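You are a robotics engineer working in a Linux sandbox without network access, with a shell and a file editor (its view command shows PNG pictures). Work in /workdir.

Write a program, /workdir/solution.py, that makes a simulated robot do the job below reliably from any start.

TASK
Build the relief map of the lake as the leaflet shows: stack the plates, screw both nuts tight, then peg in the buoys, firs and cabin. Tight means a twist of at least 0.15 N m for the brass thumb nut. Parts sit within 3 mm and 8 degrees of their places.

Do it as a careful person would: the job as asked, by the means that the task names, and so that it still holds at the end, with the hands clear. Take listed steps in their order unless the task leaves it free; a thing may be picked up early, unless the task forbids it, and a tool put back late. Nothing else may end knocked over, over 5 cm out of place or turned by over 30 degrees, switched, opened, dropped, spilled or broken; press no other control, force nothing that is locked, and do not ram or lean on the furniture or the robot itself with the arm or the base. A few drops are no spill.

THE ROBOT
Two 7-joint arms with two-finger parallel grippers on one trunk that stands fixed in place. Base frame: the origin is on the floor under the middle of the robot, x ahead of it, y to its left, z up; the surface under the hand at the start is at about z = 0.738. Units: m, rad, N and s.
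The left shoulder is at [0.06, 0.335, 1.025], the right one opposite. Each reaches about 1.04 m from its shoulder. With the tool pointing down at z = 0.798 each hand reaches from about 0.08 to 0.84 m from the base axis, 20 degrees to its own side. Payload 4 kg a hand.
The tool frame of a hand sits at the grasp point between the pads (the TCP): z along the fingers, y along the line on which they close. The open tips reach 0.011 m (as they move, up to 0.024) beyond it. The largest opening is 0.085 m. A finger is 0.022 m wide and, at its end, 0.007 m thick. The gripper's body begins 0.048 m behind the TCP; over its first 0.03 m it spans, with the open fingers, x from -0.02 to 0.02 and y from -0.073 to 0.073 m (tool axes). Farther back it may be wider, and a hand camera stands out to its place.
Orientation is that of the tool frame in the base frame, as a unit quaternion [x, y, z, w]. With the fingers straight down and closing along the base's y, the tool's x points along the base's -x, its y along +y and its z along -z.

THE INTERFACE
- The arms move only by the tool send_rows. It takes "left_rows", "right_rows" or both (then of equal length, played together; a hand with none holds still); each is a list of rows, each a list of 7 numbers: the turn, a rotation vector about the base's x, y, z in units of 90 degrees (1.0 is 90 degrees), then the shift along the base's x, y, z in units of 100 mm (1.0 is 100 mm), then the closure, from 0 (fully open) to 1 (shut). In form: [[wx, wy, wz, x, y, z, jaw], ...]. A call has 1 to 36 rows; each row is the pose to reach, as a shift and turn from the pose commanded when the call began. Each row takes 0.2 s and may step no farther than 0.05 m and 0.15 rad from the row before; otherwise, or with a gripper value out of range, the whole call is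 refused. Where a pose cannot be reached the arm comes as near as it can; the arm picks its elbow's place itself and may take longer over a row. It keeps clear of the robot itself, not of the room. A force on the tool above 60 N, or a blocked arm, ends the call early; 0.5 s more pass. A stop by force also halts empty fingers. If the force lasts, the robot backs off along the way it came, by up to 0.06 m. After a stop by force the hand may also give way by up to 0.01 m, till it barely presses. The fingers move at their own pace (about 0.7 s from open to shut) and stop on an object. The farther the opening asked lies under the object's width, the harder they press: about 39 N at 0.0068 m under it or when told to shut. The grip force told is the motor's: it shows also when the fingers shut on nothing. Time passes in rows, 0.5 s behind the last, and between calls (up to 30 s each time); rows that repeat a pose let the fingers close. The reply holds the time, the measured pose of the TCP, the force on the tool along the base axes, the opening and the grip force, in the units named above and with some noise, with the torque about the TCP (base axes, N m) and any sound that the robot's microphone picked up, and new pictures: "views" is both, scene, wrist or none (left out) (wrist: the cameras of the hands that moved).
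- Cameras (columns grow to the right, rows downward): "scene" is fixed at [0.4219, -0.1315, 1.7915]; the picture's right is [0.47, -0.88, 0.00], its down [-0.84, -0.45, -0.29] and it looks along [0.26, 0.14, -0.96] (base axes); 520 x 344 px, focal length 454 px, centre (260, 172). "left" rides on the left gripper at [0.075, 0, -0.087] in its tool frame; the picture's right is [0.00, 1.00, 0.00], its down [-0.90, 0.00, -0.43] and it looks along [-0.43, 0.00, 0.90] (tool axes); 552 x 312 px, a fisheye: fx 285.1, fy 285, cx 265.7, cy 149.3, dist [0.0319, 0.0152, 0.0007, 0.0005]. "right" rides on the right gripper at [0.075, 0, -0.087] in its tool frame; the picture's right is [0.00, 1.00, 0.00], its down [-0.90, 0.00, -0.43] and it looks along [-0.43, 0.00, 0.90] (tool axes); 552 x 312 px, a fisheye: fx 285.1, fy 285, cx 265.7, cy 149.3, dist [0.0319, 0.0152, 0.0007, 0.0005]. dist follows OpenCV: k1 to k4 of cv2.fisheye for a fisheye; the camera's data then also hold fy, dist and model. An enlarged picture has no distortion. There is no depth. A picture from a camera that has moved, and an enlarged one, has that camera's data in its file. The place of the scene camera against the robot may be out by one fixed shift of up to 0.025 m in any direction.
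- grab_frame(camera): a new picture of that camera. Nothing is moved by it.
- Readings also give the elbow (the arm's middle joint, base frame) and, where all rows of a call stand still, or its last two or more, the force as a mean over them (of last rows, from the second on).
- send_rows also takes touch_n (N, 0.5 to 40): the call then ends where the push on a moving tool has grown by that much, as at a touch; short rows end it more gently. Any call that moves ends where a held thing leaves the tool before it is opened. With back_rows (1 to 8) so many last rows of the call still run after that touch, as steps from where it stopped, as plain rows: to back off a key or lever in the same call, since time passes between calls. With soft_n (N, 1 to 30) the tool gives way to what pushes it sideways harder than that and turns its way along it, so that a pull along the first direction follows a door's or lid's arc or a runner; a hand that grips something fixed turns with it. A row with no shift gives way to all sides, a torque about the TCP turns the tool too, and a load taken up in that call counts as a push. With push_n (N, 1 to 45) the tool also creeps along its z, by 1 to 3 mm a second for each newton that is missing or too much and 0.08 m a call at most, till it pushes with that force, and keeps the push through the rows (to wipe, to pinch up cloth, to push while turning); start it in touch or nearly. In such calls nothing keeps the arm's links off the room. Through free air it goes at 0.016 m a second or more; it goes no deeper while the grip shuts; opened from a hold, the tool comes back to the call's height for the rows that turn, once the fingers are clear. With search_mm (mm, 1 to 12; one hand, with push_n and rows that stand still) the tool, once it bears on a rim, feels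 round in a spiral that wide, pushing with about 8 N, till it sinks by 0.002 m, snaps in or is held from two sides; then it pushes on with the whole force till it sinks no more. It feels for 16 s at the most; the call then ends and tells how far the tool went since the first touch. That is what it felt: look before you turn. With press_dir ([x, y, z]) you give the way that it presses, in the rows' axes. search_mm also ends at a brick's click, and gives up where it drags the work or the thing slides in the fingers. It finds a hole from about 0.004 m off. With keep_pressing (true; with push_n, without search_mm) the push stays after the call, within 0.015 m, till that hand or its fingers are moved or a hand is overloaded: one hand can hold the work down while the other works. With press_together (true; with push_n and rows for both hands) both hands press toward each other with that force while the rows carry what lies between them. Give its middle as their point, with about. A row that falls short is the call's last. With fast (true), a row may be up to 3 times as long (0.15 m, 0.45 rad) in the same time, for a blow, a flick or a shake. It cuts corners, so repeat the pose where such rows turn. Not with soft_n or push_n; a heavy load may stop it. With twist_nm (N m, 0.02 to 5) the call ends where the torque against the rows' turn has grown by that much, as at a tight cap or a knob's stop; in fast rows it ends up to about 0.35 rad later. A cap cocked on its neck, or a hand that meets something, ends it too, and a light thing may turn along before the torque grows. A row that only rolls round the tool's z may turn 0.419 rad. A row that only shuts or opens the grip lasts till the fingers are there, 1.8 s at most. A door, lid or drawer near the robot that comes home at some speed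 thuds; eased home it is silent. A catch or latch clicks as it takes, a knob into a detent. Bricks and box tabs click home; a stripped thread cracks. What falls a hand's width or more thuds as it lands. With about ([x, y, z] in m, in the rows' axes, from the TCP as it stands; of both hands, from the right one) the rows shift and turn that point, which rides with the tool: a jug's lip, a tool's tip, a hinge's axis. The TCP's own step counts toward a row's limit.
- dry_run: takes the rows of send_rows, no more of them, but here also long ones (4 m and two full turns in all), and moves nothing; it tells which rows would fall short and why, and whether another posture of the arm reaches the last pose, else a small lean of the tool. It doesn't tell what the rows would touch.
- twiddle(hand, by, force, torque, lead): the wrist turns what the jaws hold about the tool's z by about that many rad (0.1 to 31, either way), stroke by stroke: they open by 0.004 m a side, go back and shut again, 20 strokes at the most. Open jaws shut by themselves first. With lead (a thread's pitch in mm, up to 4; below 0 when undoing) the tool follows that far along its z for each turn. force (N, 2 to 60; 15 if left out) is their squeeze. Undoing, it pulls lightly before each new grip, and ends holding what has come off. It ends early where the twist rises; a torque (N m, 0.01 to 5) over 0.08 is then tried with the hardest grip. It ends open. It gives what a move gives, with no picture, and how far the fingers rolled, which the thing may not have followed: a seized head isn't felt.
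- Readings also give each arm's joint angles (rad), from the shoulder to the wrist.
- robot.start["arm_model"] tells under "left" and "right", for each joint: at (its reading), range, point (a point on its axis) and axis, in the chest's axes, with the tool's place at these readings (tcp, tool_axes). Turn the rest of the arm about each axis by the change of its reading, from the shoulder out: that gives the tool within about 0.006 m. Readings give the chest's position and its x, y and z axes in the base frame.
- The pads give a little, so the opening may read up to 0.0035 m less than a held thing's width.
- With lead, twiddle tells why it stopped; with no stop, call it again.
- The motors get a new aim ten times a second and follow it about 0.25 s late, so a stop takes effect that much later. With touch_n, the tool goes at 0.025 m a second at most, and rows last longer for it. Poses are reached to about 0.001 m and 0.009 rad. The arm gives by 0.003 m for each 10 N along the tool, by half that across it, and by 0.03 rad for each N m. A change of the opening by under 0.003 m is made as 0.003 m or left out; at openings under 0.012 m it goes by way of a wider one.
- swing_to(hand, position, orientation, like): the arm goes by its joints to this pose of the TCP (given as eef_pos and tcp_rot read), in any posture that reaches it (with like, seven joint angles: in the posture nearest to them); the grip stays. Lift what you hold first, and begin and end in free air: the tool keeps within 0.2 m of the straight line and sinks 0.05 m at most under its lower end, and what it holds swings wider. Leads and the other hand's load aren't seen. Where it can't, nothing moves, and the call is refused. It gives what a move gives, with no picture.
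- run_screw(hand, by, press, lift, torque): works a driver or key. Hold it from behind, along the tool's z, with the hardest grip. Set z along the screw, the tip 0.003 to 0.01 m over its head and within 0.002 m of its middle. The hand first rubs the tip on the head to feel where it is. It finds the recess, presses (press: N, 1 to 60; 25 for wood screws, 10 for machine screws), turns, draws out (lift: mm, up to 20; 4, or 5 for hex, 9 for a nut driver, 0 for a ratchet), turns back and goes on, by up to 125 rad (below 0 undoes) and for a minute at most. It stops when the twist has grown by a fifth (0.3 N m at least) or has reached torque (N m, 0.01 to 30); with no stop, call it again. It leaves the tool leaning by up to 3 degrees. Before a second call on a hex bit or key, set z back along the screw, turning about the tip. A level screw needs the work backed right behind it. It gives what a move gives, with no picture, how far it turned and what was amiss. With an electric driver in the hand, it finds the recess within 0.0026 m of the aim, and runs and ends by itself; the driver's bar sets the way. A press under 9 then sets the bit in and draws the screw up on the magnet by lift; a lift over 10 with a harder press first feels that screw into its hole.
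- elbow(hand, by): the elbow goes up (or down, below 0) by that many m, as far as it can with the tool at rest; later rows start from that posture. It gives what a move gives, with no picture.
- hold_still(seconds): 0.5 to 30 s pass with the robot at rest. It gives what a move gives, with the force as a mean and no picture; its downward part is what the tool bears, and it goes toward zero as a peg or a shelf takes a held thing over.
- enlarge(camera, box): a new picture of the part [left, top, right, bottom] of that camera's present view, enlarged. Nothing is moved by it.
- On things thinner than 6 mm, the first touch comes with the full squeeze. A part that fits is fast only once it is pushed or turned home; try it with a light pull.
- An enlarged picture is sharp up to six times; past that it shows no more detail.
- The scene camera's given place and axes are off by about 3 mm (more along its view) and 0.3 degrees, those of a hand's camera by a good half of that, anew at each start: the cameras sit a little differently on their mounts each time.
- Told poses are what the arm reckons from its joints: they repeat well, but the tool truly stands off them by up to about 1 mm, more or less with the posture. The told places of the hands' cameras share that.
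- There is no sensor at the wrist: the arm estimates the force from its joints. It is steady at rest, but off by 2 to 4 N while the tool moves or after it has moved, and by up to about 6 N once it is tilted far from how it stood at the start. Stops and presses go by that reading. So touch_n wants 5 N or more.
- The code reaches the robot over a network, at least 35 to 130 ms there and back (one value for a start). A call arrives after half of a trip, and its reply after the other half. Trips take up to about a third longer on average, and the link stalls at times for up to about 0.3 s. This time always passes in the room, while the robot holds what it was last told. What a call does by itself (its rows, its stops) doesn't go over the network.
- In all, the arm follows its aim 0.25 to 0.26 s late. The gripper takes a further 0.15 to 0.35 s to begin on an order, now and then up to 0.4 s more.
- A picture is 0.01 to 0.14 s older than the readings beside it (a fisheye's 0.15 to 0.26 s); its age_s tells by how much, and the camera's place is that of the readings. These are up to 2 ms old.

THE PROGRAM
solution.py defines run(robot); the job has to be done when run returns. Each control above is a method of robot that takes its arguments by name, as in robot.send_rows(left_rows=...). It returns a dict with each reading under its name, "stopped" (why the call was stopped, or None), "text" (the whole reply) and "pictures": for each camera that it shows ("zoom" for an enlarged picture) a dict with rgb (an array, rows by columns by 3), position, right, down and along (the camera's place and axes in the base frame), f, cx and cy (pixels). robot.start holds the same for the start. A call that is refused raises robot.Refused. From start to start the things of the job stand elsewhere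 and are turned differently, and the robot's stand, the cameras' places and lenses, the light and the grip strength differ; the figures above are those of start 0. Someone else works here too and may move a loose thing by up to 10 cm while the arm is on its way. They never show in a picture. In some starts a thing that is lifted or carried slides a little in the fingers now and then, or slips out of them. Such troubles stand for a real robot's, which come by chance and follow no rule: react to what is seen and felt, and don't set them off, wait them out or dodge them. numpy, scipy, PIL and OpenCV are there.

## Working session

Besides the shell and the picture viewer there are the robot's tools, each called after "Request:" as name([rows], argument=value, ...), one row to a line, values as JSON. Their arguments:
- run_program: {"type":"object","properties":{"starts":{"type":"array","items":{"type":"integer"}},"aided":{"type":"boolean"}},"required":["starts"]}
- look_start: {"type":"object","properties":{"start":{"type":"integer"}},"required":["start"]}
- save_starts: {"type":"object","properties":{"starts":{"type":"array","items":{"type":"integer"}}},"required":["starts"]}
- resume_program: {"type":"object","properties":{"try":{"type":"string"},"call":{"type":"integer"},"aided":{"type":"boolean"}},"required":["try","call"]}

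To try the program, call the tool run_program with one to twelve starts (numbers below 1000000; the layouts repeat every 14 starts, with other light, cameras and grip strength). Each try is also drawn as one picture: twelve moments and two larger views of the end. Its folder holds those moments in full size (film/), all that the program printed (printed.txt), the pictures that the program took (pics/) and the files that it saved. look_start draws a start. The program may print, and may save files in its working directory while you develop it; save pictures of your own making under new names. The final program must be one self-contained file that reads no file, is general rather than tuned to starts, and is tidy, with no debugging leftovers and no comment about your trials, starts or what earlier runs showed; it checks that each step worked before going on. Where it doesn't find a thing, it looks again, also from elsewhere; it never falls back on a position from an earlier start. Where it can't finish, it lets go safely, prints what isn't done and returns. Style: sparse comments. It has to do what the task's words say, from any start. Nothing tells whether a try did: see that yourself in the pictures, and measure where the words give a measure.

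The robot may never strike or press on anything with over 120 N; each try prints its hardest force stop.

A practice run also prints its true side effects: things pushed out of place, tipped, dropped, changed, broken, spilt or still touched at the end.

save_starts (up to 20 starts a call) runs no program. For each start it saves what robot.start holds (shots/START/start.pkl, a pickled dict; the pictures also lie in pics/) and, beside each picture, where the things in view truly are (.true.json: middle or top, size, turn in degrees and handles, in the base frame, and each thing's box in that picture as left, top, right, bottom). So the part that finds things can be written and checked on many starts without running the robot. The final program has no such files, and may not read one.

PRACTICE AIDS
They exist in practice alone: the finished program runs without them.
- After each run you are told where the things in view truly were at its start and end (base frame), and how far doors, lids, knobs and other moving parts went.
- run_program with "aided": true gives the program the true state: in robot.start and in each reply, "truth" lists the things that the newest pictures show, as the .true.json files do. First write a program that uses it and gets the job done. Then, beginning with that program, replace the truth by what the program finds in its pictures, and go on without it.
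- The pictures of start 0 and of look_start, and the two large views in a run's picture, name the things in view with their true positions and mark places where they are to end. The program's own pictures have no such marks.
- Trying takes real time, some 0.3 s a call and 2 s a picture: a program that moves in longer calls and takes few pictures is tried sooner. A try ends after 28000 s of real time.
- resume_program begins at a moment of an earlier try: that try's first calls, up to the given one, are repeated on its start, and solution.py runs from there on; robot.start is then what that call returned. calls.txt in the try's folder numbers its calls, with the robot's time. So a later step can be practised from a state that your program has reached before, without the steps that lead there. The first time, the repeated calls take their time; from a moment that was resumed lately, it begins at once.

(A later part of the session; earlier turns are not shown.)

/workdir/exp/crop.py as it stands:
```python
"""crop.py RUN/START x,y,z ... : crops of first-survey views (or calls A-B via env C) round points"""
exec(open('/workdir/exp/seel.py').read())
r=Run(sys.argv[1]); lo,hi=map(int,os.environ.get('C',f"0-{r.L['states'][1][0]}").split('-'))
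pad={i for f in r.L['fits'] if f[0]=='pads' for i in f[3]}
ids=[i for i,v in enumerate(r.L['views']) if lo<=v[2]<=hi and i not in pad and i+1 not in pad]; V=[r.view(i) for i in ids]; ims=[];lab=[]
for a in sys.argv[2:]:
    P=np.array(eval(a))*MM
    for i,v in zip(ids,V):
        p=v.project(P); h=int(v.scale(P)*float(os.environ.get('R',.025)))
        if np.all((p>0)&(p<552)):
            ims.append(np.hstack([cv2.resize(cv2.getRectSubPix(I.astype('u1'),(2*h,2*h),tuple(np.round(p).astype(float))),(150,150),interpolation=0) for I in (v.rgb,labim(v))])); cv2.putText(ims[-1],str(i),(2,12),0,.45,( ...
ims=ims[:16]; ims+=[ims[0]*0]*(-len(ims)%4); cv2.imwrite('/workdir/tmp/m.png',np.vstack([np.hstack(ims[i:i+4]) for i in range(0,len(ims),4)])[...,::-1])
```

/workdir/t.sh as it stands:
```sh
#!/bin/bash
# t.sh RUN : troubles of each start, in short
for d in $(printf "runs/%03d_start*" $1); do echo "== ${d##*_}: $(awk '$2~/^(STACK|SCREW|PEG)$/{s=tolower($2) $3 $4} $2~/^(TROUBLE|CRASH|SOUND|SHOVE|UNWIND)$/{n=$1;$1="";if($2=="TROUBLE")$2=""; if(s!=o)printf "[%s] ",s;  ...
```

Request:
run_program(starts=[86,87,88,89,90,91,92,93,94,95,96,97])

```text
start 86: the program ran to its end; ended at 3195 s after 1523 calls; force stops 0; side effects: none; picture: runs/040_start86/film.png
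truly, at the start (base frame, m): purple contour plate middle [0.765, 0.38, 0.744], turned -93.0 degrees; blue contour plate middle [0.558, -0.143, 0.744], turned -62.0 degrees; teal contour plate middle [0.456, 0.39, 0.744], turned -112.0 degrees; green contour plate middle [0.762, -0.125, 0.744], turned -92.0 degrees; red buoy peg middle [0.708, 0.457, 0.765], turned 108.0 degrees; red buoy peg middle [0.616, -0.222, 0.765], turned 72.0 degrees; yellow buoy peg middle [0.77, -0.048, 0.765], turned 60.0 degrees; yellow buoy peg middle [0.624, 0.058, 0.757], turned 148.0 degrees; white buoy peg middle [0.668, 0.261, 0.757], turned -52.0 degrees; white buoy peg middle [0.935, 0.406, 0.757], turned -50.0 degrees; little fir middle [0.672, -0.147, 0.747], turned -55.0 degrees; little fir middle [0.515, 0.033, 0.766], turned -50.0 degrees; little fir middle [0.614, 0.387, 0.759], turned -126.0 degrees; little cabin middle [0.709, 0.343, 0.761], turned -6.0 degrees; brass thumb nut middle [0.668, -0.303, 0.747], turned -89.0 degrees; brass thumb nut middle [0.453, -0.309, 0.747], turned 44.0 degrees
truly, at the end (base frame, m): purple contour plate middle [0.727, 0.105, 0.758], turned -91.0 degrees; blue contour plate middle [0.727, 0.106, 0.766], turned -91.0 degrees; teal contour plate middle [0.726, 0.105, 0.774], turned -91.0 degrees; green contour plate middle [0.726, 0.105, 0.782], turned -91.0 degrees; red buoy peg middle [0.721, 0.144, 0.78], turned 26.0 degrees; red buoy peg middle [0.76, 0.071, 0.788], turned 115.0 degrees; yellow buoy peg middle [0.767, 0.14, 0.788], turned 116.0 degrees; yellow buoy peg middle [0.719, 0.051, 0.78], turned -151.0 degrees; white buoy peg middle [0.735, 0.12, 0.772], turned -38.0 degrees; white buoy peg middle [0.699, 0.051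, 0.788], turned -69.0 degrees; little fir middle [0.705, 0.196, 0.798], turned 53.0 degrees; little fir middle [0.785, 0.051, 0.798], turned -95.0 degrees; little fir middle [0.785, 0.192, 0.798], turned -142.0 degrees; little cabin middle [0.669, 0.024, 0.792], turned 88.0 degrees; brass thumb nut middle [0.78, 0.02, 0.793], turned 55.0 degrees; brass thumb nut middle [0.673, 0.191, 0.793], turned 165.0 degrees
The map is built.

start 87: the program ran to its end; ended at 2520 s after 1281 calls; force stops 0; side effects: none; picture: runs/040_start87/film.png
truly, at the start (base frame, m): purple contour plate middle [0.803, 0.321, 0.737], turned -110.0 degrees; blue contour plate middle [0.529, -0.215, 0.737], turned -90.0 degrees; teal contour plate middle [0.612, 0.286, 0.737], turned -93.0 degrees; green contour plate middle [0.739, -0.197, 0.737], turned -96.0 degrees; red buoy peg middle [0.46, -0.202, 0.758], turned -173.0 degrees; red buoy peg middle [0.628, -0.133, 0.75], turned -177.0 degrees; yellow buoy peg middle [0.607, 0.267, 0.75], turned 115.0 degrees; yellow buoy peg middle [0.747, 0.316, 0.758], turned 170.0 degrees; white buoy peg middle [0.707, -0.1, 0.758], turned 83.0 degrees; white buoy peg middle [0.712, 0.273, 0.758], turned 126.0 degrees; little fir middle [0.44, 0.207, 0.752], turned 7.0 degrees; little fir middle [0.488, 0.091, 0.752], turned 61.0 degrees; little fir middle [0.475, 0.138, 0.752], turned -10.0 degrees; little cabin middle [0.445, -0.045, 0.747], turned 41.0 degrees; brass thumb nut middle [0.69, -0.385, 0.74], turned 129.0 degrees; brass thumb nut middle [0.57, -0.35, 0.74], turned 92.0 degrees
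truly, at the end (base frame, m): purple contour plate middle [0.747, 0.035, 0.751], turned -94.0 degrees; blue contour plate middle [0.745, 0.036, 0.759], turned -94.0 degrees; teal contour plate middle [0.746, 0.036, 0.767], turned -94.0 degrees; green contour plate middle [0.746, 0.035, 0.775], turned -94.0 degrees; red buoy peg middle [0.778, 0.0, 0.781], turned -87.0 degrees; red buoy peg middle [0.742, 0.075, 0.773], turned 164.0 degrees; yellow buoy peg middle [0.788, 0.069, 0.781], turned 112.0 degrees; yellow buoy peg middle [0.736, -0.018, 0.773], turned 132.0 degrees; white buoy peg middle [0.757, 0.05, 0.765], turned 90.0 degrees; white buoy peg middle [0.716, -0.016, 0.781], turned 120.0 degrees; little fir middle [0.809, 0.119, 0.791], turned -11.0 degrees; little fir middle [0.728, 0.126, 0.791], turned 73.0 degrees; little fir middle [0.803, -0.022, 0.791], turned -28.0 degrees; little cabin middle [0.687, -0.043, 0.786], turned 86.0 degrees; brass thumb nut middle [0.796, -0.053, 0.786], turned -46.0 degrees; brass thumb nut middle [0.696, 0.124, 0.786], turned -103.0 degrees
The map is built.

start 88: the program ran to its end; ended at 2293 s after 1175 calls; force stops 0; side effects: none; picture: runs/040_start88/film.png
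truly, at the start (base frame, m): purple contour plate middle [0.734, 0.444, 0.745], turned -84.0 degrees; blue contour plate middle [0.473, -0.063, 0.745], turned -126.0 degrees; teal contour plate middle [0.505, 0.508, 0.745], turned -44.0 degrees; green contour plate middle [0.732, -0.077, 0.745], turned -81.0 degrees; red buoy peg middle [0.754, 0.373, 0.766], turned -109.0 degrees; red buoy peg middle [0.794, 0.394, 0.766], turned -23.0 degrees; yellow buoy peg middle [0.463, 0.453, 0.766], turned -94.0 degrees; yellow buoy peg middle [0.485, 0.139, 0.758], turned -176.0 degrees; white buoy peg middle [0.431, 0.079, 0.758], turned -151.0 degrees; white buoy peg middle [0.535, 0.418, 0.766], turned -172.0 degrees; little fir middle [0.458, -0.103, 0.768], turned -32.0 degrees; little fir middle [0.766, 0.074, 0.76], turned -93.0 degrees; little fir middle [0.655, -0.215, 0.76], turned -158.0 degrees; little cabin middle [0.425, 0.236, 0.754], turned 149.0 degrees; brass thumb nut middle [0.823, -0.227, 0.748], turned 133.0 degrees; brass thumb nut middle [0.754, -0.225, 0.748], turned 91.0 degrees
truly, at the end (base frame, m): purple contour plate middle [0.722, 0.22, 0.759], turned -86.0 degrees; blue contour plate middle [0.721, 0.22, 0.767], turned -86.0 degrees; teal contour plate middle [0.721, 0.22, 0.775], turned -86.0 degrees; green contour plate middle [0.721, 0.22, 0.783], turned -86.0 degrees; red buoy peg middle [0.712, 0.258, 0.781], turned -160.0 degrees; red buoy peg middle [0.642, 0.236, 0.747], turned -8.0 degrees; yellow buoy peg middle [0.532, 0.286, 0.765], turned -120.0 degrees; yellow buoy peg middle [0.719, 0.165, 0.781], turned -84.0 degrees; white buoy peg middle [0.698, 0.165, 0.789], turned -131.0 degrees; white buoy peg middle [0.729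, 0.236, 0.773], turned -164.0 degrees; little fir middle [0.589, 0.122, 0.767], turned -12.0 degrees; little fir middle [0.766, 0.074, 0.76], turned -93.0 degrees; little fir middle [0.655, -0.215, 0.76], turned -158.0 degrees; little cabin middle [0.425, 0.236, 0.754], turned 149.0 degrees; brass thumb nut middle [0.783, 0.139, 0.794], turned -63.0 degrees; brass thumb nut middle [0.66, 0.3, 0.794], turned -82.0 degrees
Not done: pegging a red buoy into the teal plate, pegging a yellow buoy into the teal plate, pegging a fir into the green plate, pegging a fir into th

start 89: the program ran to its end; ended at 2307 s after 1178 calls; force stops 0; side effects: none; picture: runs/040_start89/film.png
truly, at the start (base frame, m): purple contour plate middle [0.75, 0.365, 0.735], turned -93.0 degrees; blue contour plate middle [0.527, -0.169, 0.735], turned -63.0 degrees; teal contour plate middle [0.527, 0.376, 0.735], turned 90.0 degrees; green contour plate middle [0.723, -0.135, 0.735], turned -92.0 degrees; red buoy peg middle [0.539, 0.226, 0.748], turned -149.0 degrees; red buoy peg middle [0.648, 0.356, 0.748], turned 106.0 degrees; yellow buoy peg middle [0.493, -0.139, 0.756], turned 57.0 degrees; yellow buoy peg middle [0.795, -0.062, 0.756], turned -50.0 degrees; white buoy peg middle [0.834, -0.067, 0.748], turned -160.0 degrees; white buoy peg middle [0.727, -0.035, 0.756], turned -7.0 degrees; little fir middle [0.64, 0.463, 0.75], turned 128.0 degrees; little fir middle [0.511, -0.218, 0.758], turned -15.0 degrees; little fir middle [0.711, 0.372, 0.758], turned 137.0 degrees; little cabin middle [0.72, 0.31, 0.752], turned -123.0 degrees; brass thumb nut middle [0.758, -0.3, 0.738], turned 140.0 degrees; brass thumb nut middle [0.558, -0.327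, 0.738], turned -85.0 degrees
truly, at the end (base frame, m): purple contour plate middle [0.713, 0.089, 0.749], turned -89.0 degrees; blue contour plate middle [0.713, 0.089, 0.757], turned -89.0 degrees; teal contour plate middle [0.713, 0.09, 0.765], turned -89.0 degrees; green contour plate middle [0.713, 0.089, 0.773], turned -89.0 degrees; red buoy peg middle [0.749, 0.057, 0.779], turned -178.0 degrees; red buoy peg middle [0.705, 0.127, 0.771], turned 47.0 degrees; yellow buoy peg middle [0.708, 0.034, 0.771], turned 134.0 degrees; white buoy peg middle [0.688, 0.035, 0.779], turned -21.0 degrees; little fir middle [0.687, 0.178, 0.789], turned 99.0 degrees; little fir middle [0.775, 0.037, 0.789], turned -14.0 degrees; little fir middle [0.769, 0.178, 0.789], turned 123.0 degrees; little cabin middle [0.66, 0.005, 0.783], turned -89.0 degrees; brass thumb nut middle [0.77, 0.006, 0.784], turned -92.0 degrees; brass thumb nut middle [0.656, 0.173, 0.784], turned 82.0 degrees
The map is built.

start 90: the program ran to its end; ended at 2584 s after 1358 calls; force stops 0; side effects: none; picture: runs/040_start90/film.png
truly, at the start (base frame, m): purple contour plate middle [0.773, 0.389, 0.748], turned -87.0 degrees; blue contour plate middle [0.565, -0.111, 0.748], turned -89.0 degrees; teal contour plate middle [0.556, 0.382, 0.748], turned -87.0 degrees; green contour plate middle [0.735, -0.117, 0.748], turned -87.0 degrees; red buoy peg middle [0.601, 0.473, 0.769], turned 18.0 degrees; red buoy peg middle [0.766, 0.257, 0.761], turned -115.0 degrees; yellow buoy peg middle [0.393, 0.254, 0.761], turned 37.0 degrees; white buoy peg middle [0.709, -0.292, 0.761], turned -178.0 degrees; white buoy peg middle [0.662, 0.418, 0.761], turned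 147.0 degrees; little fir middle [0.82, 0.033, 0.763], turned -69.0 degrees; little fir middle [0.455, -0.201, 0.751], turned 116.0 degrees; little fir middle [0.623, -0.244, 0.763], turned 88.0 degrees; little cabin middle [0.751, 0.47, 0.766], turned 166.0 degrees; brass thumb nut middle [0.845, -0.176, 0.751], turned 101.0 degrees; brass thumb nut middle [0.712, -0.334, 0.751], turned 112.0 degrees; peg board middle [0.548, 0.122, 0.751], turned -88.0 degrees
truly, at the end (base frame, m): purple contour plate middle [0.711, 0.129, 0.762], turned -89.0 degrees; blue contour plate middle [0.71, 0.129, 0.77], turned -89.0 degrees; teal contour plate middle [0.71, 0.129, 0.778], turned -89.0 degrees; green contour plate middle [0.711, 0.129, 0.786], turned -89.0 degrees; red buoy peg middle [0.704, 0.168, 0.784], turned -55.0 degrees; red buoy peg middle [0.746, 0.096, 0.792], turned -98.0 degrees; yellow buoy peg middle [0.705, 0.074, 0.784], turned 112.0 degrees; white buoy peg middle [0.685, 0.075, 0.792], turned -114.0 degrees; white buoy peg middle [0.719, 0.145, 0.776], turned 164.0 degrees; little fir middle [0.766, 0.219, 0.802], turned 18.0 degrees; little fir middle [0.686, 0.219, 0.802], turned -167.0 degrees; little fir middle [0.772, 0.078, 0.802], turned 73.0 degrees; little cabin middle [0.657, 0.047, 0.797], turned 91.0 degrees; brass thumb nut middle [0.654, 0.213, 0.797], turned -136.0 degrees; brass thumb nut middle [0.768, 0.045, 0.797], turned -102.0 degrees; peg board middle [0.548, 0.122, 0.751], turned -88.0 degrees
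The map is built.

start 91: the program ran to its end; ended at 2167 s after 1091 calls; force stops 0; side effects: none; picture: runs/040_start91/film.png
truly, at the start (base frame, m): purple contour plate middle [0.763, 0.337, 0.751], turned -87.0 degrees; blue contour plate middle [0.569, -0.178, 0.751], turned -88.0 degrees; teal contour plate middle [0.597, 0.315, 0.751], turned -86.0 degrees; green contour plate middle [0.76, -0.185, 0.751], turned -87.0 degrees; red buoy peg middle [0.607, -0.159, 0.773], turned 41.0 degrees; red buoy peg middle [0.597, 0.3, 0.765], turned -143.0 degrees; yellow buoy peg middle [0.504, 0.166, 0.765], turned -7.0 degrees; yellow buoy peg middle [0.655, -0.053, 0.765], turned 89.0 degrees; white buoy peg middle [0.662, 0.084, 0.765], turned 34.0 degrees; white buoy peg middle [0.547, -0.119, 0.773], turned -15.0 degrees; little fir middle [0.821, 0.278, 0.775], turned -11.0 degrees; little fir middle [0.452, -0.133, 0.767], turned -1.0 degrees; little fir middle [0.419, 0.041, 0.767], turned -46.0 degrees; little cabin middle [0.509, 0.124, 0.761], turned -163.0 degrees; brass thumb nut middle [0.882, -0.229, 0.754], turned 104.0 degrees; brass thumb nut middle [0.62, -0.316, 0.754], turned -17.0 degrees
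truly, at the end (base frame, m): purple contour plate middle [0.758, 0.076, 0.765], turned -89.0 degrees; blue contour plate middle [0.757, 0.077, 0.773], turned -89.0 degrees; teal contour plate middle [0.758, 0.077, 0.781], turned -89.0 degrees; green contour plate middle [0.757, 0.077, 0.789], turned -89.0 degrees; red buoy peg middle [0.793, 0.045, 0.795], turned 49.0 degrees; red buoy peg middle [0.751, 0.116, 0.787], turned 157.0 degrees; yellow buoy peg middle [0.797, 0.113, 0.795], turned 9.0 degrees; yellow buoy peg middle [0.753, 0.022, 0.787], turned 120.0 degrees; white buoy peg middle [0.732, 0.023, 0.795], turned 35.0 degrees; white buoy peg middle [0.766, 0.092, 0.779], turned 48.0 degrees; little fir middle [0.813, 0.166, 0.805], turned -23.0 degrees; little fir middle [0.818, 0.024, 0.805], turned 17.0 degrees; little fir middle [0.733, 0.167, 0.805], turned -15.0 degrees; little cabin middle [0.704, -0.006, 0.8], turned 91.0 degrees; brass thumb nut middle [0.701, 0.161, 0.8], turned -106.0 degrees; brass thumb nut middle [0.814, -0.007, 0.8], turned 131.0 degrees
The map is built.

start 92: the program ran to its end; ended at 2017 s after 1072 calls; force stops 0; side effects: none; picture: runs/040_start92/film.png
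truly, at the start (base frame, m): purple contour plate middle [0.761, 0.3, 0.752], turned -95.0 degrees; blue contour plate middle [0.558, -0.206, 0.752], turned 81.0 degrees; teal contour plate middle [0.499, 0.335, 0.752], turned -151.0 degrees; green contour plate middle [0.743, -0.207, 0.752], turned -88.0 degrees; red buoy peg middle [0.812, 0.284, 0.773], turned -107.0 degrees; red buoy peg middle [0.69, 0.175, 0.765], turned 9.0 degrees; yellow buoy peg middle [0.822, 0.227, 0.773], turned -146.0 degrees; yellow buoy peg middle [0.584, 0.189, 0.765], turned 55.0 degrees; white buoy peg middle [0.755, -0.207, 0.765], turned 125.0 degrees; white buoy peg middle [0.469, 0.195, 0.765], turned -18.0 degrees; little fir middle [0.593, -0.077, 0.767], turned -17.0 degrees; little fir middle [0.598, -0.19, 0.775], turned 120.0 degrees; little fir middle [0.666, 0.284, 0.767], turned -104.0 degrees; little cabin middle [0.398, -0.04, 0.762], turned 92.0 degrees; brass thumb nut middle [0.612, -0.344, 0.755], turned -110.0 degrees; brass thumb nut middle [0.685, -0.404, 0.755], turned -119.0 degrees
truly, at the end (base frame, m): purple contour plate middle [0.72, 0.035, 0.766], turned -92.0 degrees; blue contour plate middle [0.72, 0.035, 0.774], turned -92.0 degrees; teal contour plate middle [0.72, 0.035, 0.782], turned -92.0 degrees; green contour plate middle [0.72, 0.035, 0.79], turned -93.0 degrees; red buoy peg middle [0.715, 0.074, 0.788], turned -171.0 degrees; red buoy peg middle [0.753, 0.001, 0.796], turned 23.0 degrees; yellow buoy peg middle [0.712, -0.02, 0.788], turned -164.0 degrees; yellow buoy peg middle [0.761, 0.069, 0.796], turned 97.0 degrees; white buoy peg middle [0.73, 0.051, 0.78], turned 137.0 degrees; white buoy peg middle [0.691, -0.018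, 0.796], turned -50.0 degrees; little fir middle [0.7, 0.126, 0.806], turned 25.0 degrees; little fir middle [0.778, -0.021, 0.806], turned 127.0 degrees; little fir middle [0.781, 0.12, 0.806], turned -123.0 degrees; little cabin middle [0.661, -0.044, 0.801], turned 87.0 degrees; brass thumb nut middle [0.771, -0.052, 0.801], turned 46.0 degrees; brass thumb nut middle [0.669, 0.122, 0.801], turned 46.0 degrees
The map is built.

start 93: the program ran to its end; ended at 2203 s after 1162 calls; force stops 0; side effects: none; picture: runs/040_start93/film.png
truly, at the start (base frame, m): purple contour plate middle [0.75, 0.392, 0.749], turned -88.0 degrees; blue contour plate middle [0.568, -0.187, 0.749], turned -103.0 degrees; teal contour plate middle [0.479, 0.311, 0.749], turned -169.0 degrees; green contour plate middle [0.76, -0.122, 0.749], turned -88.0 degrees; red buoy peg middle [0.577, -0.138, 0.77], turned -105.0 degrees; red buoy peg middle [0.634, 0.049, 0.762], turned 172.0 degrees; yellow buoy peg middle [0.445, 0.149, 0.762], turned -25.0 degrees; yellow buoy peg middle [0.695, 0.297, 0.77], turned 14.0 degrees; white buoy peg middle [0.609, -0.187, 0.77], turned -79.0 degrees; white buoy peg middle [0.519, 0.378, 0.77], turned 157.0 degrees; little fir middle [0.538, 0.307, 0.772], turned 120.0 degrees; little fir middle [0.498, 0.175, 0.764], turned 20.0 degrees; little fir middle [0.753, -0.086, 0.764], turned 46.0 degrees; little cabin middle [0.56, -0.038, 0.759], turned 174.0 degrees; brass thumb nut middle [0.814, -0.258, 0.752], turned 122.0 degrees; brass thumb nut middle [0.506, -0.348, 0.752], turned -33.0 degrees
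truly, at the end (base frame, m): purple contour plate middle [0.733, 0.104, 0.763], turned -90.0 degrees; blue contour plate middle [0.733, 0.104, 0.771], turned -90.0 degrees; teal contour plate middle [0.734, 0.104, 0.779], turned -90.0 degrees; green contour plate middle [0.734, 0.104, 0.787], turned -90.0 degrees; red buoy peg middle [0.727, 0.142, 0.785], turned -103.0 degrees; red buoy peg middle [0.769, 0.07, 0.793], turned 172.0 degrees; yellow buoy peg middle [0.774, 0.139, 0.793], turned -25.0 degrees; yellow buoy peg middle [0.728, 0.049, 0.785], turned 44.0 degrees; white buoy peg middle [0.742, 0.119, 0.777], turned -18.0 degrees; white buoy peg middle [0.708, 0.049, 0.793], turned 142.0 degrees; little fir middle [0.79, 0.192, 0.803], turned 106.0 degrees; little fir middle [0.709, 0.193, 0.803], turned 20.0 degrees; little fir middle [0.794, 0.051, 0.803], turned 62.0 degrees; little cabin middle [0.679, 0.022, 0.798], turned -89.0 degrees; brass thumb nut middle [0.789, 0.019, 0.798], turned -57.0 degrees; brass thumb nut middle [0.678, 0.189, 0.798], turned 107.0 degrees
The map is built.

start 94: the program ran to its end; ended at 2571 s after 1306 calls; force stops 0; side effects: none; picture: runs/040_start94/film.png
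truly, at the start (base frame, m): purple contour plate middle [0.786, 0.292, 0.748], turned -88.0 degrees; blue contour plate middle [0.572, -0.25, 0.748], turned -93.0 degrees; teal contour plate middle [0.585, 0.283, 0.748], turned -116.0 degrees; green contour plate middle [0.787, -0.286, 0.748], turned -175.0 degrees; red buoy peg middle [0.795, 0.377, 0.769], turned -16.0 degrees; red buoy peg middle [0.851, 0.047, 0.761], turned 127.0 degrees; yellow buoy peg middle [0.685, 0.256, 0.761], turned -35.0 degrees; yellow buoy peg middle [0.616, 0.259, 0.769], turned 60.0 degrees; white buoy peg middle [0.65, -0.057, 0.761], turned -148.0 degrees; white buoy peg middle [0.46, 0.245, 0.761], turned -169.0 degrees; little fir middle [0.67, 0.303, 0.771], turned 90.0 degrees; little fir middle [0.604, -0.345, 0.771], turned 180.0 degrees; little fir middle [0.464, 0.101, 0.763], turned 156.0 degrees; little cabin middle [0.661, -0.191, 0.755], turned 170.0 degrees; brass thumb nut middle [0.689, -0.453, 0.751], turned 113.0 degrees; brass thumb nut middle [0.555, -0.396, 0.751], turned -102.0 degrees
truly, at the end (base frame, m): purple contour plate middle [0.746, 0.029, 0.762], turned -92.0 degrees; blue contour plate middle [0.747, 0.029, 0.77], turned -93.0 degrees; teal contour plate middle [0.747, 0.029, 0.778], turned -93.0 degrees; green contour plate middle [0.746, 0.028, 0.786], turned -93.0 degrees; red buoy peg middle [0.743, 0.067, 0.784], turned -81.0 degrees; yellow buoy peg middle [0.789, 0.062, 0.792], turned -21.0 degrees; yellow buoy peg middle [0.738, -0.025, 0.784], turned 39.0 degrees; white buoy peg middle [0.756, 0.044, 0.776], turned -135.0 degrees; white buoy peg middle [0.717, -0.024, 0.792], turned 143.0 degrees; little fir middle [0.807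, 0.113, 0.802], turned 85.0 degrees; little fir middle [0.803, -0.028, 0.802], turned -125.0 degrees; little fir middle [0.727, 0.119, 0.802], turned 168.0 degrees; little cabin middle [0.687, -0.051, 0.796], turned -93.0 degrees; brass thumb nut middle [0.797, -0.059, 0.797], turned -93.0 degrees; brass thumb nut middle [0.695, 0.116, 0.797], turned 63.0 degrees
The map is built.

start 95: the program ran to its end; ended at 2261 s after 1148 calls; force stops 0; side effects: none; picture: runs/040_start95/film.png
truly, at the start (base frame, m): purple contour plate middle [0.741, 0.312, 0.75], turned -100.0 degrees; blue contour plate middle [0.571, -0.248, 0.75], turned -89.0 degrees; teal contour plate middle [0.492, 0.258, 0.75], turned -166.0 degrees; green contour plate middle [0.732, -0.241, 0.75], turned -90.0 degrees; red buoy peg middle [0.611, -0.122, 0.752], turned -1.0 degrees; red buoy peg middle [0.503, 0.096, 0.763], turned 152.0 degrees; yellow buoy peg middle [0.621, -0.103, 0.763], turned 102.0 degrees; yellow buoy peg middle [0.605, -0.28, 0.771], turned 56.0 degrees; white buoy peg middle [0.478, 0.054, 0.763], turned -4.0 degrees; white buoy peg middle [0.578, 0.314, 0.771], turned -63.0 degrees; little fir middle [0.69, 0.275, 0.773], turned -138.0 degrees; little fir middle [0.732, -0.26, 0.753], turned 127.0 degrees; little fir middle [0.716, -0.105, 0.765], turned -149.0 degrees; little cabin middle [0.561, 0.165, 0.759], turned -119.0 degrees; brass thumb nut middle [0.442, -0.324, 0.753], turned -14.0 degrees; brass thumb nut middle [0.743, -0.489, 0.753], turned -58.0 degrees
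truly, at the end (base frame, m): purple contour plate middle [0.74, 0.024, 0.764], turned -89.0 degrees; blue contour plate middle [0.739, 0.024, 0.772], turned -90.0 degrees; teal contour plate middle [0.74, 0.024, 0.78], turned -89.0 degrees; green contour plate middle [0.74, 0.024, 0.788], turned -89.0 degrees; red buoy peg middle [0.775, -0.009, 0.794], turned 175.0 degrees; red buoy peg middle [0.734, 0.062, 0.786], turned 107.0 degrees; yellow buoy peg middle [0.78, 0.06, 0.794], turned 147.0 degrees; yellow buoy peg middle [0.734, -0.031, 0.786], turned 87.0 degrees; white buoy peg middle [0.715, -0.031, 0.794], turned -18.0 degrees; white buoy peg middle [0.748, 0.039, 0.778], turned -120.0 degrees; little fir middle [0.8, -0.028, 0.804], turned 164.0 degrees; little fir middle [0.715, 0.114, 0.804], turned 159.0 degrees; little fir middle [0.796, 0.112, 0.804], turned 166.0 degrees; little cabin middle [0.686, -0.059, 0.798], turned -90.0 degrees; brass thumb nut middle [0.795, -0.06, 0.799], turned 85.0 degrees; brass thumb nut middle [0.683, 0.109, 0.799], turned 109.0 degrees
The map is built.

start 96: the program ran to its end; ended at 2040 s after 1087 calls; force stops 0; side effects: none; picture: runs/040_start96/film.png
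truly, at the start (base frame, m): purple contour plate middle [0.716, 0.424, 0.746], turned 8.0 degrees; blue contour plate middle [0.382, -0.028, 0.746], turned -89.0 degrees; teal contour plate middle [0.465, 0.474, 0.746], turned -77.0 degrees; green contour plate middle [0.75, -0.072, 0.746], turned -73.0 degrees; red buoy peg middle [0.469, 0.339, 0.759], turned -7.0 degrees; red buoy peg middle [0.613, 0.292, 0.759], turned 21.0 degrees; yellow buoy peg middle [0.639, 0.472, 0.767], turned 6.0 degrees; yellow buoy peg middle [0.717, -0.17, 0.767], turned 132.0 degrees; white buoy peg middle [0.651, 0.024, 0.759], turned 173.0 degrees; white buoy peg middle [0.69, 0.295, 0.759], turned -83.0 degrees; little fir middle [0.504, 0.381, 0.769], turned 96.0 degrees; little fir middle [0.748, -0.066, 0.761], turned 113.0 degrees; little fir middle [0.751, -0.104, 0.761], turned 105.0 degrees; little cabin middle [0.713, 0.384, 0.763], turned -39.0 degrees; brass thumb nut middle [0.704, -0.304, 0.749], turned 107.0 degrees; brass thumb nut middle [0.623, -0.015, 0.749], turned -166.0 degrees
truly, at the end (base frame, m): purple contour plate middle [0.726, 0.167, 0.76], turned -89.0 degrees; blue contour plate middle [0.725, 0.167, 0.768], turned -89.0 degrees; teal contour plate middle [0.726, 0.166, 0.776], turned -89.0 degrees; green contour plate middle [0.725, 0.167, 0.784], turned -89.0 degrees; red buoy peg middle [0.718, 0.205, 0.782], turned -66.0 degrees; red buoy peg middle [0.761, 0.133, 0.79], turned 5.0 degrees; yellow buoy peg middle [0.72, 0.112, 0.782], turned 24.0 degrees; yellow buoy peg middle [0.766, 0.203, 0.79], turned -166.0 degrees; white buoy peg middle [0.735, 0.182, 0.774], turned -139.0 degrees; white buoy peg middle [0.7, 0.112, 0.79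], turned -127.0 degrees; little fir middle [0.785, 0.114, 0.8], turned 172.0 degrees; little fir middle [0.781, 0.256, 0.8], turned 143.0 degrees; little fir middle [0.701, 0.256, 0.799], turned 136.0 degrees; little cabin middle [0.671, 0.084, 0.794], turned -90.0 degrees; brass thumb nut middle [0.781, 0.083, 0.795], turned -78.0 degrees; brass thumb nut middle [0.669, 0.251, 0.794], turned -30.0 degrees
The map is built.

start 97: the program ran to its end; ended at 2480 s after 1228 calls; force stops 0; side effects: none; picture: runs/040_start97/film.png
truly, at the start (base frame, m): purple contour plate middle [0.767, 0.299, 0.743], turned -85.0 degrees; blue contour plate middle [0.462, -0.214, 0.743], turned -52.0 degrees; teal contour plate middle [0.44, 0.287, 0.743], turned 63.0 degrees; green contour plate middle [0.786, -0.246, 0.743], turned -79.0 degrees; red buoy peg middle [0.408, 0.312, 0.764], turned 145.0 degrees; red buoy peg middle [0.601, -0.154, 0.756], turned -119.0 degrees; yellow buoy peg middle [0.852, -0.04, 0.756], turned 141.0 degrees; yellow buoy peg middle [0.656, 0.177, 0.756], turned -112.0 degrees; white buoy peg middle [0.632, -0.225, 0.756], turned -24.0 degrees; white buoy peg middle [0.698, -0.104, 0.756], turned -89.0 degrees; little fir middle [0.454, 0.345, 0.766], turned 113.0 degrees; little fir middle [0.668, -0.168, 0.758], turned -61.0 degrees; little fir middle [0.511, 0.277, 0.766], turned 138.0 degrees; little cabin middle [0.382, 0.227, 0.76], turned -133.0 degrees; brass thumb nut middle [0.675, -0.453, 0.746], turned -68.0 degrees; brass thumb nut middle [0.663, -0.326, 0.746], turned 172.0 degrees
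truly, at the end (base frame, m): purple contour plate middle [0.724, 0.035, 0.757], turned -88.0 degrees; blue contour plate middle [0.725, 0.035, 0.765], turned -88.0 degrees; teal contour plate middle [0.724, 0.035, 0.773], turned -88.0 degrees; green contour plate middle [0.724, 0.035, 0.781], turned -88.0 degrees; red buoy peg middle [0.717, 0.073, 0.779], turned 87.0 degrees; red buoy peg middle [0.76, 0.003, 0.787], turned -101.0 degrees; yellow buoy peg middle [0.763, 0.072, 0.787], turned 117.0 degrees; yellow buoy peg middle [0.72, -0.019, 0.779], turned -109.0 degrees; white buoy peg middle [0.699, -0.019, 0.787], turned -22.0 degrees; white buoy peg middle [0.733, 0.05, 0.771], turned -117.0 degrees; little fir middle [0.778, 0.124, 0.797], turned 102.0 degrees; little fir middle [0.786, -0.016, 0.797], turned -44.0 degrees; little fir middle [0.697, 0.124, 0.797], turned 123.0 degrees; little cabin middle [0.672, -0.049, 0.791], turned -88.0 degrees; brass thumb nut middle [0.666, 0.118, 0.792], turned 90.0 degrees; brass thumb nut middle [0.782, -0.048, 0.792], turned -67.0 degrees
The map is built.
```

```bash
cd /workdir; ./t.sh 40 | cut -c1-620; grep -h " DRY " runs/040*/notes.txt | cut -c1-210 | sed 's/hand would fall short//; s/(1 is at the shoulder)//' | head -20
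```

```text
== start86: [screw(-85,-55)] #341 UNWIND; [screw(85,55)] #683"; [peg(cabin,green,(82,-55))] #1406 left hand did not arrive: stopped in row 5 (left hand): held; 
== start87: [peg(red,teal,(33.5500,34.6000))] #911 left arm was stopped: stopped in row 7 (left hand): held thi; #978 left hand did not arrive: stopped in row 16 (left hand): hel; 
== start88: [screw(85,55)] #514 UNWIND; [peg(red,blue,(-38.4500,-6.0000))] #714 left hand did not arrive: stopped in row 9 (left hand): held; [peg(red,teal,(33.5500,34.6000))] #851 SHOVE red@[638, 220, 747]tilt90; #857 red part is not where it was; #887 SHOVE red@[638, 220, 747]tilt90; #893 red part is not where it was; #923 SHOVE red@[638, 220, 747]tilt90; #929 red part is not where it was; #959 SHOVE red@[639, 220, 747]tilt90; #965 red part is not where it was; #995 SHOVE red@[638, 220, 747]tilt90; #1001 red part is not where it was; #1031 SHOVE red@[638, 220, 747]tilt90; #1037 red part is not where it was; #10
== start89: 
== start90: [stackpurple] #66 purple board is not where it was; #96 SHOVE purple@[837, 458, 745]; #109 there was no good grip on purple plate; [screw(-85,-55)] #351 UNWIND; [screw(85,55)] #526"; [peg(fir,green,(53,60))] #1054 fir does not go in; 
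== start91: 
== start92: [stackblue] #192 UNWIND; #214"; 
== start93: [screw(85,55)] #542 UNWIND; 
== start94: [peg(cabin,green,(82,-55))] #1193 UNWIND; #1215"; 
== start95: 
== start96: 
== start97: 
#191 DRY right [641.0, 24.7, 844.2] [0.4, 1.1, -0.3, 0.8, 0.2, 1.3, 0.9] right : row 29, 30, 31 (row 29: joint 7 at its end ; short by 0.0 m and 0.471 rad; another pos
#213 DRY right [609.4, -201.0, 840.9] [0.4, 0.8, 0.3, 1.3, -0.2, 1.1, -1.9] right : row 29, 30, 31 (row 29: joint 4 at its end ; short by 0.004 m and 2.496 rad; anothe
```

```bash
cd /workdir && awk '{n=substr($1,2)+0} n>=708 && n<=858' runs/040_start88/notes.txt | grep -E "world|plan|TROUBLE|SHOVE|refine_part red|fit.*refine_part|#71[34]|#85[0-9]" | sed 's/purple@.*leaflet@/../; s/F \[[^]]*\] T \[[^]]*\]//' | cut -c1-250 | tail -32; awk '{n=substr($1,2)+0} n>=175 && n<=230' runs/040_start92/notes.txt | grep -E "plan|TAKE|DRY|UNWIND|JOINTS" | cut -c1-200; sed -n '/def refine_part/,/def refine_seated/p' src/d_world.py; C=851-857 R=0.03 python3 exp/crop.py 40/88 640,228,747
```

```text
#823   : fit 336 refine_part white [187, 188] q1.00 d[0.1, -0.1, 0.4] r[0.0, -0.0, -0.1]
#850   . l rows8  t 1738.2 [699.2, 194.8, 860.9]  w 85.3 0.1 
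#851   : fit 346 fit_board green [195, 196] q0.99 d[-0.1, -0.1, -0.3] r[0.0, 0.0, -0.0]
#851   : fit 347 refine_seated white [195, 196] q0.99 d[-0.4, 0.4, 0.2] r[0.2, -0.0, -0.3]
#851   : state 18
#851 PEG (red,teal,(33.5500,34.6000))
#851 CLEAR_AWAY red@[638, 220, 747]tilt90
#851  plan red@[638, 220, 747]tilt90 (,) =  6s
#851  plan red@[638, 220, 747]tilt90 (,) (cabin@[423, 237, 741],yellow@[531, 286, 748],fir@[587, 123, 748],fir@[764, 75, 741],fir@[654, -213, 741]) =  6s
#851 SHOVE red@[638, 220, 747]tilt90
#853   . l rows14  t 1755.3 [635.3, 209.6, 833.0]  w 85.3 0.1 
#856   . l rows8  t 1757.8 [630.7, 269.3, 824.7]  w 85.3 0.0 
#857   : fit 348 fitted red [197, 198] q0.17 d[0.3, -0.4, 0.0] r[0.0, -0.0, -0.3]
#857   : fit 349 fitted red [197, 198] q0.32 d[-2.4, 0.3, -0.0] r[-0.0, 0.0, -3.0]
#857   : fit 350 fitted red [197, 198] q0.23 d[0.8, 0.1, -0.0] r[0.0, -0.0, -0.5]
#857   : fit 351 fitted cabin [197, 198] q0.31 d[-0.1, 1.4, 0.0] r[0.0, 0.0, 3.8]
#857   : fit 352 fitted red [197, 198] q0.22 d[1.7, 1.1, -0.8] r[3.2, -3.3, -0.6]
#857   : fit 353 fitted red [197, 198] q0.22 d[1.0, 0.3, 0.3] r[1.5, -0.1, -2.0]
#857   : fit 354 fitted red [197, 198] q0.30 d[0.4, -1.8, 1.2] r[3.9, -1.8, -3.4]
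#857   : fit 355 fitted red [197, 198] q0.28 d[3.2, 0.3, 0.2] r[-1.2, -5.6, -0.8]
#857   : fit 356 fitted red [197, 198] q0.14 d[0.1, 0.2, -0.0] r[0.0, -0.0, -0.3]
#857   : fit 357 fitted red [197, 198] q0.21 d[0.5, -1.9, -0.0] r[-0.0, 0.0, 1.2]
#857   : fit 358 fitted red [197, 198] q0.31 d[-2.3, -0.2, -0.0] r[-0.0, 0.0, -3.6]
#857   : fit 359 fitted cabin [197, 198] q0.28 d[-0.1, 2.1, 0.0] r[-0.0, -0.0, 5.1]
#857   : fit 360 fitted red [197, 198] q0.26 d[0.3, -0.6, -0.0] r[-3.1, 0.9, -0.3]
#857   : fit 361 fitted red [197, 198] q0.23 d[0.5, 1.6, 0.3] r[4.0, -1.3, -0.4]
#857   : fit 362 fitted red [197, 198] q0.37 d[-1.9, 0.7, -0.0] r[0.1, 1.2, 1.7]
#857   : fit 363 fitted red [197, 198] q0.24 d[1.3, -0.7, -2.8] r[2.5, 3.1, 3.5]
#857 TROUBLE the red part is not where it was
#857   : at run:2118 peg:1973 handiest:1959 clear_away:1919 fetch:1811 dislodge:1804 shove:1774 size_up:1767 inspect:1660 refine_part:755 Trouble('the red part is not where it was')
#857 RECOVER
#858   . l rows2  t 1766.7 [630.8, 269.3, 824.7]  w 85.3 0.0 
#184  plan blue@[557, -205, 749] () = [right c1.6 g0.7 w41 h-99 l5 -> base [671, 24] h87 l5] 0s
#191 DRY right [641.0, 24.7, 844.2] [0.4, 1.1, -0.3, 0.8, 0.2, 1.3, 0.9] right hand would fall short: row 29, 30, 31 (row 29: joint 7 at its end (1 is at the shoulder); short by 0.0 m and 0.471 rad; a
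#192 UNWIND 
#205 TAKE blue@[558, -206, 748] [right c1.6 g0.7 w41 h-99 l5 -> base [671, 24] h87 l5]
#213 DRY right [609.4, -201.0, 840.9] [0.4, 0.8, 0.3, 1.3, -0.2, 1.1, -1.9] right hand would fall short: row 29, 30, 31 (row 29: joint 4 at its end (1 is at the shoulder); short by 0.004 m and 2.496 r
#214 UNWIND 
    def refine_part(self, part, views):
        found = [other for other in self.detect(colour_of(part.kind), views)
                 if other.kind == part.kind and np.linalg.norm(other.centre - part.centre) < 0.02]
        if not found:
            raise Trouble(f"the {part.kind} part is not where it was")
        seen = min(found, key=lambda other: np.linalg.norm(other.centre - part.centre))
        tilt = (0.05 if seen.upright else 3) * DEG
        T, _ = fit(SHAPES[part.kind], seen.pose, views, 2.5 * MM, [3 * MM] * 3 + [tilt, tilt, 3 * DEG])
        part.pose = right_way_up(T, part.pose, views) if part.kind == "nut" else T

    def refine_seated(self, part, views):
```

View /workdir/tmp/m.png

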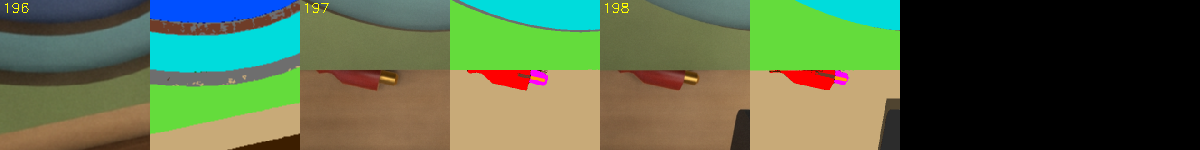

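```bash
cd /workdir && sed -n '/^class View/,/^def outline\|^class Shape/p' src/c_vision.py | head -70; sed -n '/^def fit(/,/^def /p' src/c_vision.py | head -70; sed -n '/^class Grid/,/^def \|^@data/p' src/*.py | head -40; sed -n '/    def heights/,/    def refine_part/p' src/d_world.py | sed '/def find_board/,/def loose_colour/{/def loose_colour/!d}' | head -230
```

```text
class View:
    """A pinhole picture, the poses of tool and camera, and the solids that hide parts of it."""

    def __init__(self, picture, tool, mount, balance, hand):
        camera = tool @ mount
        self.tool = tool
        self.rgb = picture["rgb"].astype(np.float32)
        self.f = picture["f"]
        self.middle = np.array([picture["cx"], picture["cy"]]) - 0.5
        self.size = np.array(self.rgb.shape[1::-1])
        self.eye, self.axes = camera[:3, 3], camera[:3, :3]
        self.balance, self.hand = balance, hand

    def behind(self, solids):
        view = copy.copy(self)
        view.hidden = self.hidden | cv2.dilate(self.draw(solids), np.ones((7, 7), np.uint8))
        view.labels = self.labels
        return view

    def project(self, points):
        local = (points - self.eye) @ self.axes
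        return self.middle + self.f * local[..., :2] / np.maximum(local[..., 2:], 0.005)

    def on_plane(self, pixel, z):
        ray = self.axes @ np.r_[(pixel - self.middle) / self.f, 1]
        return self.eye + ray * (z - self.eye[2]) / ray[2]

    def scale(self, point):
        return self.f / max((point - self.eye) @ self.axes[:, 2], 0.05)

    def draw(self, solids, corner=(0, 0), size=None):
        width, height = self.size if size is None else size
        image = np.zeros((height, width), np.uint8)
        for solid in solids:
            pixels = np.clip(self.project(solid) - corner, -3e4, 3e4)
            cv2.fillConvexPoly(image, cv2.convexHull(np.int32(pixels * 8)), 1, shift=3)
        return image

    @cached_property
    def hidden(self):
        margin = 2 * int(self.f * 0.003) + 5
        return cv2.dilate(self.draw(self.hand), np.ones((margin, margin), np.uint8))

    def shows(self, pixels, border=4):
        inside = np.all((pixels > border) & (pixels < self.size - 1 - border), -1)
        column, row = np.moveaxis(np.clip(pixels + 0.5, 0, self.size - 1).astype(int), -1, 0)
        return inside & (self.hidden[row, column] == 0)

    @cached_property
    def labels(self):
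        tone = tone_of(sharpened(cv2.GaussianBlur(self.rgb, (0, 0), 0.9))) - self.balance.astype(np.float32)
        costs = [np.square((tone - np.float32(mean)) / np.float32(spread)).sum(-1) + 2 * np.log(spread).sum()
                 for _, mean, spread in COLOURS]
        labels = np.uint8(np.argmin(costs, 0))
        wood, green, yellow, brass, knurl = map(COLOUR_NAMES.index, ("wood", "green", "yellow", "brass", "knurl"))
        # Highlights on brass lose their colour, and those on yellow paint look like brass.
        count, glares = cv2.connectedComponents(np.uint8((tone[..., 2] > 5.1) & np.isin(labels, (wood, green))))
        rims = np.int32(cv2.dilate(np.float32(glares), np.ones((5, 5))))[glares == 0]
        votes = np.bincount(rims, np.isin(labels, (yellow, brass, knurl))[glares == 0] - 0.4, count)
        labels[(glares > 0) & (votes[glares] > 0)] = brass
        labels[(labels == brass) & (cv2.blur(np.float32(labels == yellow), (13, 13)) > 0.2)] = yellow
        return labels

    def mask(self, colours):
        return cv2.LUT(self.labels, np.resize(np.float32([name in colours for name in COLOUR_NAMES]), 256))

    def find_edges(self, pixels, normals, colours, span):
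        """Offsets along the outward normals at which a region of these colours ends; nan for none."""
        steps = np.arange(-round(span) - 6, round(span) + 6.1, 0.5)
        line = pixels[:, None] + steps[None, :, None] * normals[:, None]
def fit(shape, guess, views, reach, spread, axes=np.eye(3)):
    """Moves a shape onto its edges in the views; gives the pose and the share of its edges that agree.

    The edges are sought within reach; spread is how far shift and turn, along the axes, may be off.
    """
    T = guess
    stiffness = np.kron(np.eye(2), axes.T) / np.asarray(spread)[:, None]
    for shrink in (1, 0.6, 0.3, 0.12, 0.05):
        matches, total = [], 0
        for view in views:
            scale = view.scale(apply(T, shape.centre))
            span = max(reach * shrink * scale, 2.5)
            noise = max(span / 6, (0.08 if len(views) == 1 else 0.2) * MM * scale)
            for points, pixels, normals, colours in outlines(shape, T, view):
                offsets = view.find_edges(pixels, normals, colours, span)
                ok = ~np.isnan(offsets)
                total += len(ok)
                aims = np.sum(pixels * normals, 1) + offsets
                matches.append((view, apply(inverse(T), points[ok]), normals[ok], aims[ok], noise))
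        if sum(len(match[1]) for match in matches) < 8:
            return guess, 0.0
        for _ in range(5):
            centre = apply(T, shape.centre)
            slopes, errors = [], []
            for view, local, normals, aims, noise in matches:
                points = apply(T, local)
                seen = (points - view.eye) @ view.axes
                pull = np.c_[normals, -np.sum(normals * seen[:, :2], 1) / seen[:, 2]] @ view.axes.T
                pull *= view.f / seen[:, 2:] / noise
                slopes.append(np.c_[pull, np.cross(points - centre, pull)])
                errors.append((aims - np.sum(view.project(points) * normals, 1)) / noise)
            slopes, errors = np.vstack(slopes), np.concatenate(errors)
            # Neighbouring edge points err together, so many of them count as few.
            weighted = slopes.T / (1 + errors ** 2 / 2) ** 2 / np.sqrt(len(errors))
            drift = np.r_[centre - apply(guess, shape.centre), rotvec(T[:3, :3] @ guess[:3, :3].T)]
            spring = stiffness.T @ stiffness
            step = np.linalg.solve(weighted @ slopes + spring, weighted @ errors - spring @ drift)
            T = shifted(turned(T, rot(*step[3:]), centre), step[:3])
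    return T, np.sum(abs(errors) < 3) / total


class Grid:
    """Square cells over the table; rows run along the base's y and columns along its x."""

    corner = np.array([0.0, -0.9])

    def __init__(self, cell):
        self.cell = cell
        self.shape = (round(1.8 / cell), round(1.3 / cell))

    def points(self, z):
        rows, columns = np.indices(self.shape, np.float32) * self.cell
        return np.dstack([columns + self.corner[0], rows + self.corner[1], np.full(self.shape, z)])

    def cells(self, points):
        return np.int32(np.clip((points[..., :2] - self.corner) / self.cell + 0.5, 0, np.array(self.shape[::-1]) - 1))

    def read(self, image, points):
        cells = self.cells(points)
        return image[cells[..., 1], cells[..., 0]]

    def cover(self, image, solid):
        """Raises the cells under a convex solid to its top."""
        cells = self.cells(solid)
        low, high = cells.min(0), cells.max(0) + 1
        patch = image[low[1]:high[1], low[0]:high[0]]
        inside = cv2.fillConvexPoly(np.zeros(patch.shape, np.uint8), cv2.convexHull(cells - low), 1) > 0
        patch[inside] = np.maximum(patch[inside], solid[:, 2].max())

    def mosaic(self, views, images, z):
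        """The mean of the images, laid on the level z."""
        points = self.points(z)
        total, count = np.zeros((2, *self.shape), np.float32)
        for view, image in zip(views, images):
            pixels, seen = np.float32(view.project(points)), np.float32(1 - view.hidden)
            total += cv2.remap(cv2.blur(image * seen, (3, 3)), pixels, None, cv2.INTER_LINEAR)
            count += cv2.remap(seen, pixels, None, cv2.INTER_LINEAR)
        return total / np.maximum(count, 1)


def disc(radius):
    def heights(self, without=()):
        """The height of whatever is uppermost, cell by cell."""
        image = np.full(self.grid.shape, self.table, np.float32)
        for solid in bulk_of(thing for thing in self.parts + list(self.boards.values()) if thing not in without):
            self.grid.cover(image, solid)
        return image
```

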